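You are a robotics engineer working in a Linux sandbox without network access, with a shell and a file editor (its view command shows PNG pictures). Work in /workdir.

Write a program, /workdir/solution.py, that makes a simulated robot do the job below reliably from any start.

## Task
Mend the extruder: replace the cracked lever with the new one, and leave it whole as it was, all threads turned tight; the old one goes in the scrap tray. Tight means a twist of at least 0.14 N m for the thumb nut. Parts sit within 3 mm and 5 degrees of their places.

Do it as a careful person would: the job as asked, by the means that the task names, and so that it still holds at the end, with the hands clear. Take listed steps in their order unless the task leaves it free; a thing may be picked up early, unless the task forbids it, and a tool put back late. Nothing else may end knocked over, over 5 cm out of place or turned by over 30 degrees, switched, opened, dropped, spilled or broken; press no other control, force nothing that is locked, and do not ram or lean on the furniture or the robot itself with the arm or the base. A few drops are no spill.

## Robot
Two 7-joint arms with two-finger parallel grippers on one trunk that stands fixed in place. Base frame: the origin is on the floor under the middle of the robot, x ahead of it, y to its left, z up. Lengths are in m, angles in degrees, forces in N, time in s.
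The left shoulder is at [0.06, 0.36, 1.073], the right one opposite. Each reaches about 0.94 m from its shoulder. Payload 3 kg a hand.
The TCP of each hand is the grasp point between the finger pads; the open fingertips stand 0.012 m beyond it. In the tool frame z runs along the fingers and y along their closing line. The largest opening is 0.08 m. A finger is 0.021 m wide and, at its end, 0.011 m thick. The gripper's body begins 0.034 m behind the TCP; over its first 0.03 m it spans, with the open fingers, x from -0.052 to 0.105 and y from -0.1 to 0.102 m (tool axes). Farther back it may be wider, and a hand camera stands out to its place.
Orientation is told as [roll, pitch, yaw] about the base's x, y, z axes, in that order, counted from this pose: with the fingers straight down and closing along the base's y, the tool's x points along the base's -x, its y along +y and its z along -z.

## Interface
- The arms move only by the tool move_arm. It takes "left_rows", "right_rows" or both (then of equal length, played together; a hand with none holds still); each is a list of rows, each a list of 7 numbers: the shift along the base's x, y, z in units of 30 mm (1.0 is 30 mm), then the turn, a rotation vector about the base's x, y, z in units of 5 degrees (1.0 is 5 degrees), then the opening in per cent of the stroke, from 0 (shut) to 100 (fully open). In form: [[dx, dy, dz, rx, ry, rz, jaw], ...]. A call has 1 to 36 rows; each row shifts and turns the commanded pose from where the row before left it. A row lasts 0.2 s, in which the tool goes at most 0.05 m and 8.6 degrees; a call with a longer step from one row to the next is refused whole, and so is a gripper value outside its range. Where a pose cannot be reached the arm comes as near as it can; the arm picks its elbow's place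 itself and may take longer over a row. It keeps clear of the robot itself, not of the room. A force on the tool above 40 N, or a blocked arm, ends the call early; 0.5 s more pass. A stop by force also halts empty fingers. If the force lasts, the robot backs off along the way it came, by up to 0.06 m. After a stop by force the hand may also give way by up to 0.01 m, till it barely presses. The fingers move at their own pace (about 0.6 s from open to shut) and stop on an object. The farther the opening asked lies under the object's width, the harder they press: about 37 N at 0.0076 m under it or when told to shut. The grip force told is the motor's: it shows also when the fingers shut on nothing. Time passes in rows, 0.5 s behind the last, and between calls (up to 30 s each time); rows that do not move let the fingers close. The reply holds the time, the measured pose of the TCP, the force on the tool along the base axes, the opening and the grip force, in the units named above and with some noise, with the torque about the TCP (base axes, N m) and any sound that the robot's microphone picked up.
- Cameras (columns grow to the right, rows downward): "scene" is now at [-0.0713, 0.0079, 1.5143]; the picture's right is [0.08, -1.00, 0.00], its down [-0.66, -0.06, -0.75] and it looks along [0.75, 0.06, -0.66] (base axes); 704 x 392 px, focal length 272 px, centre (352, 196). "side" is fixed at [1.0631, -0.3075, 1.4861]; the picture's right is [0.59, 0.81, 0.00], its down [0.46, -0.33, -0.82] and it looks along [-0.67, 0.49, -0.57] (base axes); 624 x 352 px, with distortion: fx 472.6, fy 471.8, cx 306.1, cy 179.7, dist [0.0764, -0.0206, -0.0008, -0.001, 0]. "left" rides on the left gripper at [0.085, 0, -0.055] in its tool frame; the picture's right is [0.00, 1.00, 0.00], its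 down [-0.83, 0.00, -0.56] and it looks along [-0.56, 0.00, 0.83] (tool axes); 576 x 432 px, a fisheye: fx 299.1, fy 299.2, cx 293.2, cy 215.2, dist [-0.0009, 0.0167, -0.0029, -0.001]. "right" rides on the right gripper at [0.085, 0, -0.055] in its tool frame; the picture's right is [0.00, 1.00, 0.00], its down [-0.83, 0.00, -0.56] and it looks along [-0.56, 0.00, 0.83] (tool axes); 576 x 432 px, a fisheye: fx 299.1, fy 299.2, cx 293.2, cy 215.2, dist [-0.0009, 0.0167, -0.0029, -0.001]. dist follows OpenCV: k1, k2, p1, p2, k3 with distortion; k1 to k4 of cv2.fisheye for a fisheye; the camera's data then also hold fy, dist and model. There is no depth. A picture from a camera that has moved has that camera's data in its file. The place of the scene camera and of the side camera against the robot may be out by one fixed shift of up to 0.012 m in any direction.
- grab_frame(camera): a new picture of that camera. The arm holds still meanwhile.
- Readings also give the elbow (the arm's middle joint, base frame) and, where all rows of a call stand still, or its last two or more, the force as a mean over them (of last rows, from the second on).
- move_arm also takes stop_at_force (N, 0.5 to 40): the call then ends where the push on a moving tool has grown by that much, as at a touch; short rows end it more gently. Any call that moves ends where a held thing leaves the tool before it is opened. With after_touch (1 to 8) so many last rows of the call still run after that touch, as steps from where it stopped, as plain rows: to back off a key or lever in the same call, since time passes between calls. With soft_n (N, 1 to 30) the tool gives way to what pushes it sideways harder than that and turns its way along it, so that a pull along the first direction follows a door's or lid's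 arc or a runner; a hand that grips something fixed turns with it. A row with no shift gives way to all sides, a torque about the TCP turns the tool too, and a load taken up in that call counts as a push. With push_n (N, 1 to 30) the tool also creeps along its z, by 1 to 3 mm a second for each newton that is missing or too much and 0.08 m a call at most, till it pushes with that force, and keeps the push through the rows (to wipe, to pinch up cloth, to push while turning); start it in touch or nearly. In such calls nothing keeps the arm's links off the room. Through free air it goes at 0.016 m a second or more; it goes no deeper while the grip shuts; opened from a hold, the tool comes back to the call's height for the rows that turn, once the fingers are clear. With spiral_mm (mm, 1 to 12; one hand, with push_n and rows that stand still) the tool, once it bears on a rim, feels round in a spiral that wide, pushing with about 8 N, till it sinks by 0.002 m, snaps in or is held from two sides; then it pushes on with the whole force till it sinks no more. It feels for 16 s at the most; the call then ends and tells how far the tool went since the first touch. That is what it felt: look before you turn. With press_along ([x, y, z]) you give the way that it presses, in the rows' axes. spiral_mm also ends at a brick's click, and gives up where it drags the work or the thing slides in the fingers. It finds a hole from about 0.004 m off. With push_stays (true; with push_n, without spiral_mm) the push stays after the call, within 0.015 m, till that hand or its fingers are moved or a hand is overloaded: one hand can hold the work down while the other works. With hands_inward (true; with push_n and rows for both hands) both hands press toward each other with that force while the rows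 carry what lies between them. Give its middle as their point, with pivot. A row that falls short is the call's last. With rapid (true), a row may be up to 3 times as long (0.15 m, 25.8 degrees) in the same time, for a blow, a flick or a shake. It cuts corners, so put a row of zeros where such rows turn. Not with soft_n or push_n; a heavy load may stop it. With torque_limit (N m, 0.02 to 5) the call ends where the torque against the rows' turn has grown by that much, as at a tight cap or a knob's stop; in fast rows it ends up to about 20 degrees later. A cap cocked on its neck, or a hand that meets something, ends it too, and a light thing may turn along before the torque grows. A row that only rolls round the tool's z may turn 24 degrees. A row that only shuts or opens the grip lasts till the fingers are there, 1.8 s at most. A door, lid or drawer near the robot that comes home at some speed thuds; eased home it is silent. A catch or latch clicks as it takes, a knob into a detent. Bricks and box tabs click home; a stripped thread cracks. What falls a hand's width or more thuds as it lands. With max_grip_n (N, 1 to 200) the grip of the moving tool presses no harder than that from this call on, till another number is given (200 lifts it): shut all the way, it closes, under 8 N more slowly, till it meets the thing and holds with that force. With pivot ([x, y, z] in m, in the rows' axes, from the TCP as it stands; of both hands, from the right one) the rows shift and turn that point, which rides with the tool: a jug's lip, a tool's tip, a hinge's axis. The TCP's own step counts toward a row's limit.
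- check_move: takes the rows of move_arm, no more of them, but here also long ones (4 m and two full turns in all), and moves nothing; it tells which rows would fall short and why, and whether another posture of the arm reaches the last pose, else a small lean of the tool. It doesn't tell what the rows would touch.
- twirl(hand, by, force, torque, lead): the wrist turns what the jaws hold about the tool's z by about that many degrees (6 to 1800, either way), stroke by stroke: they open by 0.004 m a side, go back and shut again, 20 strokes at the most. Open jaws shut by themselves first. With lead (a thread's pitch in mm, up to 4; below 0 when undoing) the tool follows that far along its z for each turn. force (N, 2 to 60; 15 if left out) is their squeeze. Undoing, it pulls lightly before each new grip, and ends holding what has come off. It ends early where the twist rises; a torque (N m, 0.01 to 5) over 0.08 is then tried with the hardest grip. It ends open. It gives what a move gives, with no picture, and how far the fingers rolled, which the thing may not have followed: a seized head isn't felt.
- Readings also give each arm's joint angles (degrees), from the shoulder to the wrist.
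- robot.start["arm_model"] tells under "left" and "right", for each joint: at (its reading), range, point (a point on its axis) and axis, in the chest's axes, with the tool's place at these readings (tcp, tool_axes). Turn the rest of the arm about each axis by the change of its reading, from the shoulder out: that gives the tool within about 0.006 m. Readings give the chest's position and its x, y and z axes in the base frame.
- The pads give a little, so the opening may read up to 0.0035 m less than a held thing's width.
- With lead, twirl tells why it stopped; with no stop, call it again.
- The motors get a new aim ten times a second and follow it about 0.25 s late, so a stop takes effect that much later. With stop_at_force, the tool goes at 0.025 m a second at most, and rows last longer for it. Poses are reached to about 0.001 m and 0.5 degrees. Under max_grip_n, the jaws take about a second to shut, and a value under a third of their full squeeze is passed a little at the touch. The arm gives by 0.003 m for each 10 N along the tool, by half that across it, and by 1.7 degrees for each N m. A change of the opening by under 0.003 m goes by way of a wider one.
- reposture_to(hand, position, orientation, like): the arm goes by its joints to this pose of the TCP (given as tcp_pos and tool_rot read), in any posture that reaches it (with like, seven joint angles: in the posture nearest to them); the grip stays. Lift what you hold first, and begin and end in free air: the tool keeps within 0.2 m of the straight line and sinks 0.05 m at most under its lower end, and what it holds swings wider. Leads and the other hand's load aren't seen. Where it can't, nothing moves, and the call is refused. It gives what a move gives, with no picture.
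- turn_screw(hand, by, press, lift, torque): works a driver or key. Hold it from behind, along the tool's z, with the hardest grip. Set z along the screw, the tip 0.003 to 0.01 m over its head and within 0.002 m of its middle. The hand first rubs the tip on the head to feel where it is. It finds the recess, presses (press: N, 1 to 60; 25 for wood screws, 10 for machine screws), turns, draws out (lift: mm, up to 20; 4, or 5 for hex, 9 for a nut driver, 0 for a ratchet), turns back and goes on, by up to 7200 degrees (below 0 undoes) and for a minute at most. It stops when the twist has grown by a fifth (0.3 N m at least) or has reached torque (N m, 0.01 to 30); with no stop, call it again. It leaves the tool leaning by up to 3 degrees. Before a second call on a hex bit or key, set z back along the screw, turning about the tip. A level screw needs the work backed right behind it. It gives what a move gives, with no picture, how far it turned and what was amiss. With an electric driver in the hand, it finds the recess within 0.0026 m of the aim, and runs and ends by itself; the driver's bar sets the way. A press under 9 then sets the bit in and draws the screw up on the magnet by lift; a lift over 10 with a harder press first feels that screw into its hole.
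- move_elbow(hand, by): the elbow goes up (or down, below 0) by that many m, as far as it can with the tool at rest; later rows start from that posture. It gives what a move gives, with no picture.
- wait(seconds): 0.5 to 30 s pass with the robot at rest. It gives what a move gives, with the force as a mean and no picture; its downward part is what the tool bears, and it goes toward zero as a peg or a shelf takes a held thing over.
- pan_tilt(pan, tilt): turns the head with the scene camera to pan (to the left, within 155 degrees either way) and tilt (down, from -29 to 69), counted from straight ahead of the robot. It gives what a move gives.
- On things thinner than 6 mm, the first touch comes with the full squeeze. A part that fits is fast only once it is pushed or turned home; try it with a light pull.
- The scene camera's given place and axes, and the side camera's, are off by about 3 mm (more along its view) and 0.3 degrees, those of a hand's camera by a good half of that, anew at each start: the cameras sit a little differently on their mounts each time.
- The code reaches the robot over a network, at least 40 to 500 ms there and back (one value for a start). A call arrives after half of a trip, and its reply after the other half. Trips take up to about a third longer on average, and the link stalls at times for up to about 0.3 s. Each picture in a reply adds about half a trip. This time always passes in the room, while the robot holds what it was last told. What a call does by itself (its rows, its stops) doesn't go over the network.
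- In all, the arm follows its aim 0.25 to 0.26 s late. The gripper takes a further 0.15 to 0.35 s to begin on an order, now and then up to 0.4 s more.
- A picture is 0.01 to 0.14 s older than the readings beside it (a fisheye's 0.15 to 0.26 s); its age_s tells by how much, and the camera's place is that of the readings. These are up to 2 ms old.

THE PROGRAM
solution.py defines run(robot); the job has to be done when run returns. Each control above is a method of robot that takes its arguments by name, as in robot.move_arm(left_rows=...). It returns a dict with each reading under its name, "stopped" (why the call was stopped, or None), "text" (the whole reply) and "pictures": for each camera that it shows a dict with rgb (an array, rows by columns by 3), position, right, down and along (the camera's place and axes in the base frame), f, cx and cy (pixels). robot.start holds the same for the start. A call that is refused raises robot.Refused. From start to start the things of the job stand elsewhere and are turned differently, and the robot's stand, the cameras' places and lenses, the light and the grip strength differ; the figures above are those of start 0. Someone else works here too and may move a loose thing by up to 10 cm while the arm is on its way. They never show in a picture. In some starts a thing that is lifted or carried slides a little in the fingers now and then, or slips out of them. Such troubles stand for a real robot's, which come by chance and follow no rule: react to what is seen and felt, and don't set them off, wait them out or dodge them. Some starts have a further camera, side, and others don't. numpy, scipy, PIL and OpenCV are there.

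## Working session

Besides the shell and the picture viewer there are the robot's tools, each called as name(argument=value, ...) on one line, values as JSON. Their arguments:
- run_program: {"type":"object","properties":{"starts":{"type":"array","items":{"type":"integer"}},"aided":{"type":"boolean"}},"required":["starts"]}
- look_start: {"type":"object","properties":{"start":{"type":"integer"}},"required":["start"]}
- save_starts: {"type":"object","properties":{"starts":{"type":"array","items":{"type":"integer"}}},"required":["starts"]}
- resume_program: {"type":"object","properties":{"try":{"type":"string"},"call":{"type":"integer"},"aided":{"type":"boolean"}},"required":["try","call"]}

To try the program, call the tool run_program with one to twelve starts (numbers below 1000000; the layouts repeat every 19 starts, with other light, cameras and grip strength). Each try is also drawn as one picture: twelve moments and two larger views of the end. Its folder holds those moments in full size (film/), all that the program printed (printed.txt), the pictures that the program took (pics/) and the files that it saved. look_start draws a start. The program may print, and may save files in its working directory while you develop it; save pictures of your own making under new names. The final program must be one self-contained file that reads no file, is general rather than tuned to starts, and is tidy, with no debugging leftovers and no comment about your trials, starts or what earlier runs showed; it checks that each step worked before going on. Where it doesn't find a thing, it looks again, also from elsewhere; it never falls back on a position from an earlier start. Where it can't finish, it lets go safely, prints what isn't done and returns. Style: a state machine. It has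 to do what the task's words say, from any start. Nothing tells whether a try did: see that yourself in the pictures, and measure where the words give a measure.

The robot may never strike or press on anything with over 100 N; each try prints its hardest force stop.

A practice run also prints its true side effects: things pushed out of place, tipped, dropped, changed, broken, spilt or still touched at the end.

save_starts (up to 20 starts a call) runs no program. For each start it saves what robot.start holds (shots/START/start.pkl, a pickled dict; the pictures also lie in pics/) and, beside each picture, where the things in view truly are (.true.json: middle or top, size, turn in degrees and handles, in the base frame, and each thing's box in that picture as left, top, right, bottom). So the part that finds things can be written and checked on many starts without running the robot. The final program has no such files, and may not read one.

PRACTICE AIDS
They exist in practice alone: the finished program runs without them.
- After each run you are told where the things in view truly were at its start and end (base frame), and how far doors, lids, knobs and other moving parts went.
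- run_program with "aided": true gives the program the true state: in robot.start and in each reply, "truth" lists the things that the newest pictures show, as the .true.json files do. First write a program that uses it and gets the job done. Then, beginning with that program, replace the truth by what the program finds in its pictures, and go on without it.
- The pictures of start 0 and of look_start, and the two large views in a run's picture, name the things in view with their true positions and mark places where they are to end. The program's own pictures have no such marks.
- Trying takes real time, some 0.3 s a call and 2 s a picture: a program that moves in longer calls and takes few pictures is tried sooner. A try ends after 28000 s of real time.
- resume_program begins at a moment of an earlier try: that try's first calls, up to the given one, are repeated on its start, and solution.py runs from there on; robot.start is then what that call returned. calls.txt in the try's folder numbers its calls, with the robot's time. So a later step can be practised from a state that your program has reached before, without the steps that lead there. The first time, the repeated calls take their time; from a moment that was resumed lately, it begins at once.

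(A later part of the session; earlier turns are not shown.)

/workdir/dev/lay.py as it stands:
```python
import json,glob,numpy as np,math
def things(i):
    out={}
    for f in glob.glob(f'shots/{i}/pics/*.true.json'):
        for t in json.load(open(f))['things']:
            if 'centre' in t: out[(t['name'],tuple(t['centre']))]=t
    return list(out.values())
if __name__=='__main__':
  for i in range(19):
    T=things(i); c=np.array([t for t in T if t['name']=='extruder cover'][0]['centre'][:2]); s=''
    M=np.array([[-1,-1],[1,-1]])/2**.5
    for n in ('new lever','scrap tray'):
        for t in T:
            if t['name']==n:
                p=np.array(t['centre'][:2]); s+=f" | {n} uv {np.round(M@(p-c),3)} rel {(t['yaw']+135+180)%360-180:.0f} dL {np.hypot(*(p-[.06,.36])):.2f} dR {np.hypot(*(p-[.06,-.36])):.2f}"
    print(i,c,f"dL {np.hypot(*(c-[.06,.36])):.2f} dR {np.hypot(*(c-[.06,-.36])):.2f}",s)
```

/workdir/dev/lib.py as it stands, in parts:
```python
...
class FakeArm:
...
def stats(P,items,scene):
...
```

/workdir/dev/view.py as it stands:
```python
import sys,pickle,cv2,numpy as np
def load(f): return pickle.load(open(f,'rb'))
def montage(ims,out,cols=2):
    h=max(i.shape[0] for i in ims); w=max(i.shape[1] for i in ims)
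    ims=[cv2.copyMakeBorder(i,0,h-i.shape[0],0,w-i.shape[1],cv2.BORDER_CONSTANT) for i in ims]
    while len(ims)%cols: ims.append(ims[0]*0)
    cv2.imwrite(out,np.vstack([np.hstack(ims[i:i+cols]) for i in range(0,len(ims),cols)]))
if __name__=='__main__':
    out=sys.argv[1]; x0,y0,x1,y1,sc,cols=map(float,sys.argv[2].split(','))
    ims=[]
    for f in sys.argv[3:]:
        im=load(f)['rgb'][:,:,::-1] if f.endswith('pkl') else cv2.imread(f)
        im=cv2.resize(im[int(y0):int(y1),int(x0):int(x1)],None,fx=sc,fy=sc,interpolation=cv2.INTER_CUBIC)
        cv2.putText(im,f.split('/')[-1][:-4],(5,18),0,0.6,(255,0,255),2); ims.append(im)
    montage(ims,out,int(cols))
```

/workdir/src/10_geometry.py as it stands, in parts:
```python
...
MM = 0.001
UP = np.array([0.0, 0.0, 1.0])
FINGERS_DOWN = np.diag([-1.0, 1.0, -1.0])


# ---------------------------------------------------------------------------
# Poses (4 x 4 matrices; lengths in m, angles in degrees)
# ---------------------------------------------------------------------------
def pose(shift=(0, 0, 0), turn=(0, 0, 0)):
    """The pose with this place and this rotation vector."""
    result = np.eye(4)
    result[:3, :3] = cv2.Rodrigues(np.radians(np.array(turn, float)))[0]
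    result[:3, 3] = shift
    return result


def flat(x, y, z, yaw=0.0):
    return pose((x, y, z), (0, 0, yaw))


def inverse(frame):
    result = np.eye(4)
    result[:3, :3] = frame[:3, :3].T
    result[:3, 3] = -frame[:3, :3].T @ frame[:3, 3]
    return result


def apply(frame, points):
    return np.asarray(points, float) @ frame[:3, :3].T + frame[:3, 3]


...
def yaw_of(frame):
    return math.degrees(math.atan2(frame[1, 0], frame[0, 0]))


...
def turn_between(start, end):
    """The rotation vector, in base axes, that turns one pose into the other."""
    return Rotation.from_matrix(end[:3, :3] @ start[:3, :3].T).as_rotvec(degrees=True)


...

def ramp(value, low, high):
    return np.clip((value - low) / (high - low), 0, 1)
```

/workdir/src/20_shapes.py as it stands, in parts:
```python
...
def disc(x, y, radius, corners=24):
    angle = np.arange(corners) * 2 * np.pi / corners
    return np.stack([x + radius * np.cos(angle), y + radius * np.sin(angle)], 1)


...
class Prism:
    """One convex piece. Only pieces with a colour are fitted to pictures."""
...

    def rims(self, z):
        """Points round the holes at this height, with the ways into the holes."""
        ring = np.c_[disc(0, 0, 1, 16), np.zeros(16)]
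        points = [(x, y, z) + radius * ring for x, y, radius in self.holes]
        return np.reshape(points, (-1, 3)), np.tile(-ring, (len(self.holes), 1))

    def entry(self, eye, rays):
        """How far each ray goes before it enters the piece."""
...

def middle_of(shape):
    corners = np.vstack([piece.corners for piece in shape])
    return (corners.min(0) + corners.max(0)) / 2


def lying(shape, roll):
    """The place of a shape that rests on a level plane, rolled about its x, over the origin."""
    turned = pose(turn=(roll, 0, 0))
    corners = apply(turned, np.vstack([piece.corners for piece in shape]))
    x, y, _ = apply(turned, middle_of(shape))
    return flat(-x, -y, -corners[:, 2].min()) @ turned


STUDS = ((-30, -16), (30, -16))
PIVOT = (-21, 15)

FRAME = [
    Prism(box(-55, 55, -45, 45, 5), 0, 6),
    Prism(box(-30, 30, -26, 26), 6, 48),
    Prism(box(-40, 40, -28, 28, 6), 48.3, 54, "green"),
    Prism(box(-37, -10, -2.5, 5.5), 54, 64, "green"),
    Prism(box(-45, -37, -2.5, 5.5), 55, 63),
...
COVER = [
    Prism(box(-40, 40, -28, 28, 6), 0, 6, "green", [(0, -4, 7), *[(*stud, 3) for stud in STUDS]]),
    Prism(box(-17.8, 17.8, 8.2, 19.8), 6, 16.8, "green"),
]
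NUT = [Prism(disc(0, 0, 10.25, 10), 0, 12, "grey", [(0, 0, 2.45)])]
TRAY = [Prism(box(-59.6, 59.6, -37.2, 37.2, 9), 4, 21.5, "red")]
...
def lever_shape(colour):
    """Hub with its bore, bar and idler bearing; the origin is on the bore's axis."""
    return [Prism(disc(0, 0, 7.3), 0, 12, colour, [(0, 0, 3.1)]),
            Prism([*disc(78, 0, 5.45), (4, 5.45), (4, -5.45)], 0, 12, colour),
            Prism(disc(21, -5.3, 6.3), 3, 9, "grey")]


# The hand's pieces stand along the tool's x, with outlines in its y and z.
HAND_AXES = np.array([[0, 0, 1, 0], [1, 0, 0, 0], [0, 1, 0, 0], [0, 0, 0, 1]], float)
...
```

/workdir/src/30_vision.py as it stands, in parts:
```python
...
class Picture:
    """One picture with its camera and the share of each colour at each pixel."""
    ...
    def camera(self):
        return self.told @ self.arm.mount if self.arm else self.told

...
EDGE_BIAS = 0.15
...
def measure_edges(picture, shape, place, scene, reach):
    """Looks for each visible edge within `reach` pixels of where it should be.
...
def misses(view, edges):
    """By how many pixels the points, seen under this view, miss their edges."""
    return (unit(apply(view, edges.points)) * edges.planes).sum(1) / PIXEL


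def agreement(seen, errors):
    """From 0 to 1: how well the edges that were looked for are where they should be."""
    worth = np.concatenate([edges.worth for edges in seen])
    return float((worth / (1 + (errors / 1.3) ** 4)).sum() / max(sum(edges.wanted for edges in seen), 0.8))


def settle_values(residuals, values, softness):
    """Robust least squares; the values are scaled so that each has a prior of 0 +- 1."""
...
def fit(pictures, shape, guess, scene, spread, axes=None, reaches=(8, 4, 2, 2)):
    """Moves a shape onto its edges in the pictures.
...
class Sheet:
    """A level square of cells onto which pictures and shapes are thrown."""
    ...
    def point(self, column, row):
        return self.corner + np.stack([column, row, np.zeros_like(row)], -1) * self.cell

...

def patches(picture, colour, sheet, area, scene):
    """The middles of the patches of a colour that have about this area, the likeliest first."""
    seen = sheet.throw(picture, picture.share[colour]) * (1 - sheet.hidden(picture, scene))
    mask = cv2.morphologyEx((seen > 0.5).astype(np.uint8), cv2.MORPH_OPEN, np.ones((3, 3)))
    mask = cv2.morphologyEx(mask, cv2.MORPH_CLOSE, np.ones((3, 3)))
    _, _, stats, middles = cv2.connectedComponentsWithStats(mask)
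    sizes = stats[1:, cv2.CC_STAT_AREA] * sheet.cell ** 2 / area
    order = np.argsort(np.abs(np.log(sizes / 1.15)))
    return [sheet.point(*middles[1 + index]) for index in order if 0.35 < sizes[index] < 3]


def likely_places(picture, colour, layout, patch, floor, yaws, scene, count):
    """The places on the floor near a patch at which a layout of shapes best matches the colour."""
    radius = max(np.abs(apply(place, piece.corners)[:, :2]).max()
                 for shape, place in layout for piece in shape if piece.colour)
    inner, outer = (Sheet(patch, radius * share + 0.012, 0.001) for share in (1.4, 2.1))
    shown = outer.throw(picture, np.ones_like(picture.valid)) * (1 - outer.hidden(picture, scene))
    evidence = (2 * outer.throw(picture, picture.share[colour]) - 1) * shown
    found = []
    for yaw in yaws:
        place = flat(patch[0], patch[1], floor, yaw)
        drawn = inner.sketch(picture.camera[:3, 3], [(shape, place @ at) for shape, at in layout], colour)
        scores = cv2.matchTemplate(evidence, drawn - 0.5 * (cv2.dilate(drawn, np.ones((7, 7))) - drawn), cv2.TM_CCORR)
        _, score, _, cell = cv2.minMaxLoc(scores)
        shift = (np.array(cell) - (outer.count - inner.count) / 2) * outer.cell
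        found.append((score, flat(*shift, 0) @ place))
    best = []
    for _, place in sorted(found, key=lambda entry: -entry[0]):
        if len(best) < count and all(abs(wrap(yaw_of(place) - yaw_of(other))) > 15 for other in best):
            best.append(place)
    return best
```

```bash
cd /workdir; tail -n +49 runs/007_start0/printed.txt | cut -c1-260 | sed -e "s/'right_mean force[^]]*\]'//" | head -60
```

```text
shut 117.3 [-0.5 -0.4 -0.7] [0.2, 0.2, 79.8] F [-3.4, 0.5, 0.8] T [0.02, -0.01, 0.0] gap 0.0199 10.0 j7 95.1  ['left_mean force: [-0.96, 0.16, 0.13]', ] [(0.98, 75.0, 0)]
on 121.4 [-0.1  0.1 -1.2] [-0.1, 0.0, 159.9] F [0.9, -0.3, -1.8] T [0.08, -0.01, -0.02] gap 0.0196 10.4 j7 -171.9  ['left_mean force: [0.0, -0.24, -0.33]', ] [(0.979, 159.0, 0)]
back 126.2 [ 0.9 -0.2 -0.7] [0.2, 0.0, 79.8] F [-0.1, 0.1, -0.1] T [0.02, -0.03, -0.02] gap 0.0334 0.0 j7 95.0  [] [(0.979, 159.0, 0)]
shut 128.1 [-0.3 -0.2 -0.6] [0.3, 0.0, 79.8] F [-4.6, 0.4, -0.1] T [0.04, -0.01, -0.01] gap 0.02 10.2 j7 95.0  ['left_mean force: [-1.54, 0.45, 0.19]', ] [(0.979, 159.0, 0)]
on 129.4 [-0.3 -0.  -0.9] [0.5, -0.1, 31.2] F [-0.1, 2.9, 0.5] T [0.0, -0.04, 0.11] gap 0.0201 9.2 j7 49.3 stopped in row 4 (left hand): the torque grew by the amount asked; the commanded pose is now the measured one [] [(0.979, 114.0, 0)]
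ready 134.8 [0.3 0.5 0.4] [0.0, -0.4, 59.9] F [0.1, 0.4, 0.7] T [0.0, -0.01, 0.02] gap 0.0334 0.0 j7 76.7  ['left_mean force: [0.09, -0.25, 0.0]', ] [(0.979, 114.0, 0)]
twirl 176.5 [ 0.2  0.8 -0.4] [-0.2, -0.4, -130.0] F [0.7, 0.2, 0.5] T [0.01, 0.0, 0.03] gap 0.032 0.1 j7 -103.9  ['left_mean force: [0.47, 0.23, 0.04]', , 'fingers rolled: 360.0'] [(0.979, 96.0, 0)]
-0.1, -0.2]
right_mean force: [-0.14, -0.03, -0.05]
right_torque: [0.03, -0.01, 0.0]
right_finger_gap: 0.0802
right_gripper_force: 0.1
right_joint angles: [20.9, -10.2, 5.4, 112.8, 1.0, 77.4, 26.0]
right_elbow: [0.0801, -0.3452, 1.3958]
chest position: [-0.0, 0.0001, 1.0729]
chest axes: [[1.0, 0.0, 0.0], [0.0, 1.0, 0.0], [0.0, 0.0, 1.0]]
head pan, tilt: [4.9, 41.4]
fingers rolled: 360.0
strokes: 5
shut 183.7 [ 0.6  1.5 -0.8] [-0.2, 0.0, 59.8] F [-0.3, 0.8, -0.7] T [-0.11, -0.24, 0.04] gap 0.0189 37.1 j7 78.1  ['left_mean force: [-0.34, 0.25, 0.43]', ] [(0.979, 96.0, 0)]
tight 184.8 [ 0.7  1.5 -0.8] [-0.2, 0.0, 59.0] F [0.8, -0.9, 0.6] T [0.07, 0.22, 0.16] gap 0.0189 37.3 j7 77.4  ['left_mean force: [0.18, -0.31, 0.53]', ] [(0.979, 95.0, 0)]
tight 186.0 [ 0.7  1.5 -0.8] [-0.2, 0.1, 58.2] F [-2.4, 0.3, 0.2] T [-0.05, -0.18, 0.1] gap 0.019 37.4 j7 76.5  ['left_mean force: [-0.14, -0.17, 0.78]', ] [(0.979, 95.0, 0)]
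tight 187.2 [ 0.7  1.5 -0.8] [-0.2, 0.1, 57.3] F [1.5, -0.2, -0.1] T [-0.01, 0.19, 0.17] gap 0.019 37.3 j7 75.7  ['left_mean force: [0.15, -0.27, 0.47]', ] [(0.979, 94.0, 0)]
tight 188.3 [ 0.7  1.5 -0.8] [-0.3, 0.1, 56.2] F [5.8, -1.3, 0.0] T [-0.02, 0.08, 0.24] gap 0.019 37.4 j7 74.6  ['left_mean force: [3.54, -0.28, 0.33]', ] [(0.979, 93.0, 0)]
tight 189.5 [ 0.7  1.5 -0.8] [-0.4, 0.1, 55.4] F [7.3, -1.3, 0.4] T [0.15, 0.22, 0.08] gap 0.019 37.2 j7 73.8  ['left_mean force: [4.01, -0.34, 0.24]', ] [(0.979, 93.0, 0)]
tight 190.7 [ 0.8  1.4 -0.8] [-0.4, 0.1, 51.2] F [4.4, 0.9, 0.5] T [0.19, 0.03, 0.17] gap 0.019 36.6 j7 69.8  ['left_mean force: [4.47, 0.44, 0.09]', ] [(0.979, 89.0, 0)]
tight 191.9 [ 0.8  1.3 -0.8] [-0.4, 0.1, 47.4] F [4.7, -2.0, -0.5] T [0.09, -0.1, 0.17] gap 0.019 37.3 j7 66.2  ['left_mean force: [4.44, -0.45, 0.07]', ] [(0.979, 86.0, 0)]
tight 193.1 [ 0.8  1.1 -0.8] [-0.4, -0.1, 43.4] F [3.5, 0.3, 0.4] T [-0.1, -0.08, 0.32] gap 0.0191 37.1 j7 62.5  ['left_mean force: [4.12, -1.37, -0.07]', ] [(0.979, 83.0, 0)]
tight 194.2 [ 0.6  0.8 -0.8] [-0.4, -0.2, 39.3] F [4.7, -1.0, -0.2] T [-0.06, 0.07, 0.24] gap 0.0191 36.9 j7 58.7  ['left_mean force: [4.76, -0.48, 0.24]', ] [(0.979, 80.0, 0)]
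tight 195.4 [ 0.5  0.6 -0.8] [-0.2, 0.2, 35.5] F [1.5, -2.5, 0.4] T [0.16, 0.16, 0.29] gap 0.0195 37.5 j7 54.8  ['left_mean force: [0.77, -1.77, 0.35]', ] [(0.979, 80.0, 0)]
tight 196.6 [ 1.   0.9 -0.8] [-0.1, 0.2, 31.5] F [2.7, -3.5, -0.1] T [-0.2, 0.0, 0.23] gap 0.0195 37.0 j7 51.0  ['left_mean force: [3.19, -3.13, 0.0]', ] [(0.979, 79.0, 0)]
tight 197.8 [ 0.7  0.6 -0.8] [-0.3, 0.2, 27.3] F [2.9, -2.4, -0.5] T [-0.02, -0.13, 0.17] gap 0.0199 36.7 j7 47.0  ['left_mean force: [4.26, -3.5, -0.01]', ] [(0.979, 79.0, 0)]
tight 198.9 [ 1.1  0.7 -0.8] [-0.3, 0.2, 23.2] F [1.8, -3.0, -0.2] T [0.09, -0.01, 0.2] gap 0.0199 36.9 j7 43.0  ['left_mean force: [2.96, -2.62, 0.2]', ] [(0.979, 79.0, 0)]
tight 200.1 [ 0.6  0.4 -0.8] [-0.4, 0.2, 19.0] F [2.2, -3.0, 0.6] T [-0.05, -0.06, 0.15] gap 0.0197 37.0 j7 39.1  ['left_mean force: [3.87, -3.57, 0.12]', ] [(0.979, 79.0, 0)]
tight 201.3 [ 0.6  0.3 -0.7] [-0.4, 0.1, 14.8] F [6.7, -3.9, -0.1] T [-0.06, 0.02, 0.05] gap 0.0194 36.9 j7 35.0  ['left_mean force: [5.0, -3.91, 0.1]', ] [(0.979, 79.0, 0)]
tight 203.2 [ 0.5  0.2 -0.7] [-0.2, 0.2, 10.9] F [0.6, -0.5, -2.8] T [-0.2, -0.06, -0.05] gap 0.0194 37.0 j7 31.4  ['left_mean force: [0.57, -1.0, -0.29]', ] [(0.979, 79.0, 0)]
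tight 204.4 [ 0.6  0.2 -0.6] [-0.4, 0.2, 7.2] F [4.3, -2.9, -2.6] T [0.08, -0.03, 0.11] gap 0.0193 37.0 j7 27.8  ['left_mean force: [3.34, -3.3, -2.32]', ] [(0.979, 79.0, 0)]
tight 205.5 [ 0.   0.1 -0.5] [-0.4, 0.1, 3.3] F [-0.4, -2.6, 0.0] T [-0.21, 0.04, 0.19] gap 0.0194 37.0 j7 24.0  ['left_mean force: [1.35, -2.94, 0.04]', ] [(0.979, 79.0, 0)]
tight 206.7 [ 0.2  0.1 -0.5] [-0.4, 0.1, -0.6] F [1.4, -5.2, -0.7] T [0.22, 0.05, 0.2] gap 0.0194 36.7 j7 20.3  ['left_mean force: [1.16, -3.35, 0.22]', ] [(0.979, 77.0, 0)]
tight 207.9 [ 0.2  0.1 -0.4] [-0.4, 0.2, -4.6] F [1.9, -3.7, 0.1] T [-0.09, 0.11, 0.19] gap 0.0196 36.8 j7 16.5  ['left_mean force: [0.99, -2.78, -0.14]', ] [(0.979, 77.0, 0)]
tight 209.1 [ 0.   0.1 -0.3] [-0.3, 0.1, -8.6] F [1.0, -2.3, 0.2] T [0.05, 0.08, 0.3] gap 0.0196 37.1 j7 12.8  ['left_mean force: [3.02, -3.5, -0.45]', ] [(0.979, 77.0, 0)]
tight 210.2 [ 0.   0.1 -0.3] [-0.4, 0.1, -12.9] F [0.8, -3.4, -0.5] T [0.04, 0.02, 0.33] gap 0.0195 37.0 j7 8.6  ['left_mean force: [0.7, -3.78, 0.02]', ] [(0.979, 76.0, 0)]
tight 211.4 [ 0.   0.1 -0.2] [-0.4, 0.0, -17.0] F [0.4, -2.0, 0.3] T [0.04, 0.0, 0.23] gap 0.0198 36.6 j7 4.6  ['left_mean force: [0.15, -2.68, -0.01]', ] [(0.979, 76.0, 0)]
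tight 212.6 [-0.2  0.2 -0.2] [-0.4, 0.0, -21.1] F [1.3, -2.8, 0.9] T [-0.08, 0.03, 0.12] gap 0.0197 37.0 j7 0.8  ['left_mean force: [0.07, -2.75, 0.36]', ] [(0.979, 76.0, 0)]
tight 213.8 [-0.2  0.2 -0.1] [-0.4, 0.0, -25.0] F [1.3, -3.7, 0.5] T [0.07, -0.04, -0.01] gap 0.0191 37.0 j7 -3.0  ['left_mean force: [0.1, -3.74, 0.14]', ] [(0.979, 76.0, 0)]
```

```bash
cd /workdir; df -h /workdir | tail -1; ls runs/008_start0/pics | head -5; cat runs/008_start0/pics/$(ls runs/008_start0/pics | grep json | sed -n 5p); python3 - <<'E'
import re
g=open('src/10_geometry.py').read()
g=g.replace("FINGERS_DOWN = np.diag([-1.0, 1.0, -1.0])","FINGERS_DOWN = np.diag([-1.0, 1.0, -1.0, 1.0])")
g=g.replace('''def ramp(value, low, high):''','''def angle_between(start, end):
    return float(np.linalg.norm(turn_between(start, end)))


def about(point, turn):
    """The motion that turns things about a point."""
    return flat(*point) @ pose(turn=turn) @ flat(*-np.asarray(point))


def ramp(value, low, high):''')
open('src/10_geometry.py','w').write(g)

s=open('src/20_shapes.py').read()
s=s.replace('''    def rims(self, z):''','''    def shifted(self, x, y, z):
        return Prism(self.outline / MM + (x, y), self.z0 / MM + z, self.z1 / MM + z,
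                     self.colour, self.holes / MM + (x, y, 0))

    def rims(self, z):''')
s=s.replace('''def middle_of(shape):
    corners = np.vstack([piece.corners for piece in shape])
    return''','''def corners_of(shape):
    return np.vstack([piece.corners for piece in shape])


def middle_of(shape):
    corners = corners_of(shape)
    return''')
s=s.replace("corners = apply(turned, np.vstack([piece.corners for piece in shape]))","corners = apply(turned, corners_of(shape))")
s=s.replace('''STUDS = ((-30, -16), (30, -16))
PIVOT = (-21, 15)
''','''# The extruder's origin lies on the bench, under the middle of the cover.
STUDS = ((-30, -16), (30, -16))
PIVOT = (-21, 15)
NUT_SEATS = [(*stud, 73) for stud in STUDS]
COVER_SEAT = (0, 0, 67)
LEVER_SEAT = (*PIVOT, 54)
''')
s=s.replace("NUT = [Prism(disc(0, 0, 10.25, 10), 0, 12,","NUT = [Prism(disc(0, 0, 10.0, 10), 0, 12,")
s=s.replace('''# The hand's pieces stand''','''OLD_LEVER, NEW_LEVER = lever_shape("yellow"), lever_shape("orange")
EXTRUDER = FRAME + [piece.shifted(*seat) for shape, seat in (
    (COVER, COVER_SEAT), (OLD_LEVER, LEVER_SEAT), (NUT, NUT_SEATS[0]), (NUT, NUT_SEATS[1])) for piece in shape]

# The hand's pieces stand''')
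open('src/20_shapes.py','w').write(s)

v=open('src/30_vision.py').read()
v=v.replace('''# ---------------------------------------------------------------------------
# Finding things that lie anywhere''','''def calibrate(arm, pictures, shape, guess, spread):
    """Finds how the arm's camera sits on its mount from several views of a level shape.

    `spread` is that of the shape's guessed place, in mm. Gives its place and
    the share of its edges that were found there.
    """
    def mount_and_place(values):
        mount = pose(values[:3] * 2 * MM, values[3:6] * 0.3)
        return mount, guess @ flat(*values[6:9] * spread * MM, values[9] * spread * 0.6)

    def residuals(values):
        mount, place = mount_and_place(values)
        errors = [misses(inverse(picture.told @ mount) @ place, edges) for picture, edges in zip(pictures, seen)]
        return np.concatenate(errors) + values[10] * EDGE_BIAS

    values = np.zeros(11)
    arm.mount, place = mount_and_place(values)
    for reach in (12, 8, 4, 2, 2):
        seen = [measure_edges(picture, shape, place, [(shape, place)], reach) for picture in pictures]
        values = settle_values(residuals, values, max(0.5, reach / 4))
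        arm.mount, place = mount_and_place(values)
    return place, agreement(seen, residuals(values))


# ---------------------------------------------------------------------------
# Finding things that lie anywhere''')
v=v.replace('''def likely_places(picture, colour, layout, patch, floor, yaws, scene, count):
    """The places on the floor near a patch at which a layout of shapes best matches the colour."""
    radius = max(np.abs(apply(place, piece.corners)[:, :2]).max()
                 for shape, place in layout for piece in shape if piece.colour)
''','''def likely_places(picture, colour, shape, posture, patch, floor, yaws, scene, count):
    """The places on the floor near a patch at which a shape in this posture best matches the colour."""
    radius = np.abs(apply(posture, corners_of([piece for piece in shape if piece.colour]))[:, :2]).max()
''')
v=v.replace('''[(shape, place @ at) for shape, at in layout], colour)''','''[(shape, place @ posture)], colour)''')
v=v.replace('''            best.append(place)
    return best
''','''            best.append(place)
    return [place @ posture for place in best]


def extruder_in(picture):
    """The likeliest place of the closed extruder in a picture and its quality, on a bench of unknown height."""
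    found = [(None, 0.0)]
    eye = picture.camera[:3, 3]
    for depth in np.geomspace(0.17, 0.5, 10):
        sheet = Sheet(eye - depth * UP, 1.8 * depth, 0.003)
        for patch in patches(picture, "green", sheet, 4700e-6, [], 1.3)[:2]:
            for guess in likely_places(picture, "green", EXTRUDER, np.eye(4), patch, patch[2] - 0.07,
                                       range(0, 360, 10), [], 1):
                for half_turn in (0, 180):
                    found.append(fit([picture], EXTRUDER, guess @ flat(0, 0, 0, half_turn), [],
                                     (20, 20, 20, 0, 0, 8), reaches=(4, 3, 2)))
    return max(found, key=lambda entry: entry[1])
''')
v=v.replace('''def patches(picture, colour, sheet, area, scene):
    """The middles of the patches of a colour that have about this area, the likeliest first."""''','''def patches(picture, colour, sheet, area, scene, factor):
    """The middles of the patches of a colour whose area is within a factor of this one, the likeliest first."""''')
v=v.replace('''    sizes = stats[1:, cv2.CC_STAT_AREA] * sheet.cell ** 2 / area
    order = np.argsort(np.abs(np.log(sizes / 1.15)))
    return [sheet.point(*middles[1 + index]) for index in order if 0.35 < sizes[index] < 3]''','''    misfit = np.abs(np.log(stats[1:, cv2.CC_STAT_AREA] * sheet.cell ** 2 / area))
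    return [sheet.point(*middles[1 + index]) for index in np.argsort(misfit) if misfit[index] < math.log(factor)]''')
open('src/30_vision.py','w').write(v)
E
cat > dev/t7.py <<'E'
exec(open('dev/lib.py').read())
import time
from lay import things
for i in range(19):
    s=pickle.load(open(f'shots/{i}/start.pkl','rb')); c=[t for t in things(i) if t['name']=='extruder cover'][0]['centre']; o=''
    for side in ('left','right'):
        a=FakeArm(); a.gap=0.08; a.tool=flat(*s[side+'_tcp_pos'])@FINGERS_DOWN; t=time.time()
        pl,q=extruder_in(Picture(s['pictures'][side],a))
        o+=f' | {side} q {q:.2f} '+(str(((pl[:3,3]-[c[0],c[1],0.9])*1000).round(0))+f' {yaw_of(pl):.0f}' if pl is not None else '')+f' {time.time()-t:.1f}s'
    print(i,o)
E
python3 dev/t7.py
```

```text
/dev/vda        252G  1.7G   80G   3% /
000_left.json
000_left.png
000_right.json
000_right.png
000_scene.json
{"position": [0.6419, 0.0228, 1.0692], "right": [-0.9388, 0.3443, 0.0028], "down": [0.2856, 0.774, 0.5651], "along": [0.1924, 0.5313, -0.825], "f": 299.1, "cx": 293.2, "cy": 215.2, "fy": 299.2, "dist": [-0.0009, 0.0167, -0.0029, -0.001], "model": "fisheye", "age_s": 0.217}0  | left q 0.92 [ 0. -2. -3.] -135 2.1s | right q 0.88 [-1.  1. -1.] -135 3.8s
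1  | left q 0.89 [ 4. -2. -4.] -135 3.3s | right q 0.91 [-0.  5. -2.] -135 3.5s
2  | left q 0.86 [ 0. -2. -5.] -135 2.5s | right q 0.88 [ 3. -2. -3.] -135 2.6s
3  | left q 0.91 [ 0. -4. -1.] -135 1.7s | right q 0.91 [-1.  1. -3.] -135 4.0s
4  | left q 0.90 [ 1. -2. -1.] -135 2.6s | right q 0.90 [-0.  3. -2.] -135 3.5s
5  | left q 0.92 [-4. -2.  2.] -135 2.5s | right q 0.88 [ 0. -1. -3.] -135 3.6s
6  | left q 0.88 [ 2. -2. -2.] -135 3.6s | right q 0.90 [ 2. -5. -2.] -136 4.8s
7  | left q 0.84 [ 3. -2. -3.] -135 2.7s | right q 0.91 [ 1.  2. -4.] -135 2.1s
8  | left q 0.91 [-4. -3.  1.] -135 2.6s | right q 0.80 [ 2.  1. -6.] -135 3.4s
9  | left q 0.90 [ 1.  1. -1.] -135 2.1s | right q 0.93 [-1.  2. -3.] -135 3.2s
10  | left q 0.39 [ 155.  -68. -132.] -135 1.5s | right q 0.80 [0. 0. 1.] -135 2.7s
11  | left q 0.89 [-0. -2. -2.] -135 1.4s | right q 0.91 [ 2. -2. -5.] -135 2.6s
12  | left q 0.89 [-2.  0. -0.] -135 2.9s | right q 0.91 [-2.  1. -3.] -135 2.7s
13  | left q 0.89 [-1.  2.  0.] -135 3.3s | right q 0.90 [-0.  1. -1.] -135 1.8s
14  | left q 0.90 [-0. -5. -2.] -135 1.4s | right q 0.86 [-1.  1. -5.] -135 1.4s
15  | left q 0.89 [-1. -1. -1.] -135 1.5s | right q 0.84 [-1. -0. -3.] -136 2.6s
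16  | left q 0.87 [-0. -2.  1.] -135 1.8s | right q 0.77 [ 2.  1. -6.] -135 1.6s
17  | left q 0.91 [-0. -0. -3.] -135 1.8s | right q 0.88 [-1. -1. -1.] -135 2.0s
18  | left q 0.90 [-1. -1. -2.] -135 4.2s | right q 0.93 [ 2.  2. -4.] -135 4.0s
```

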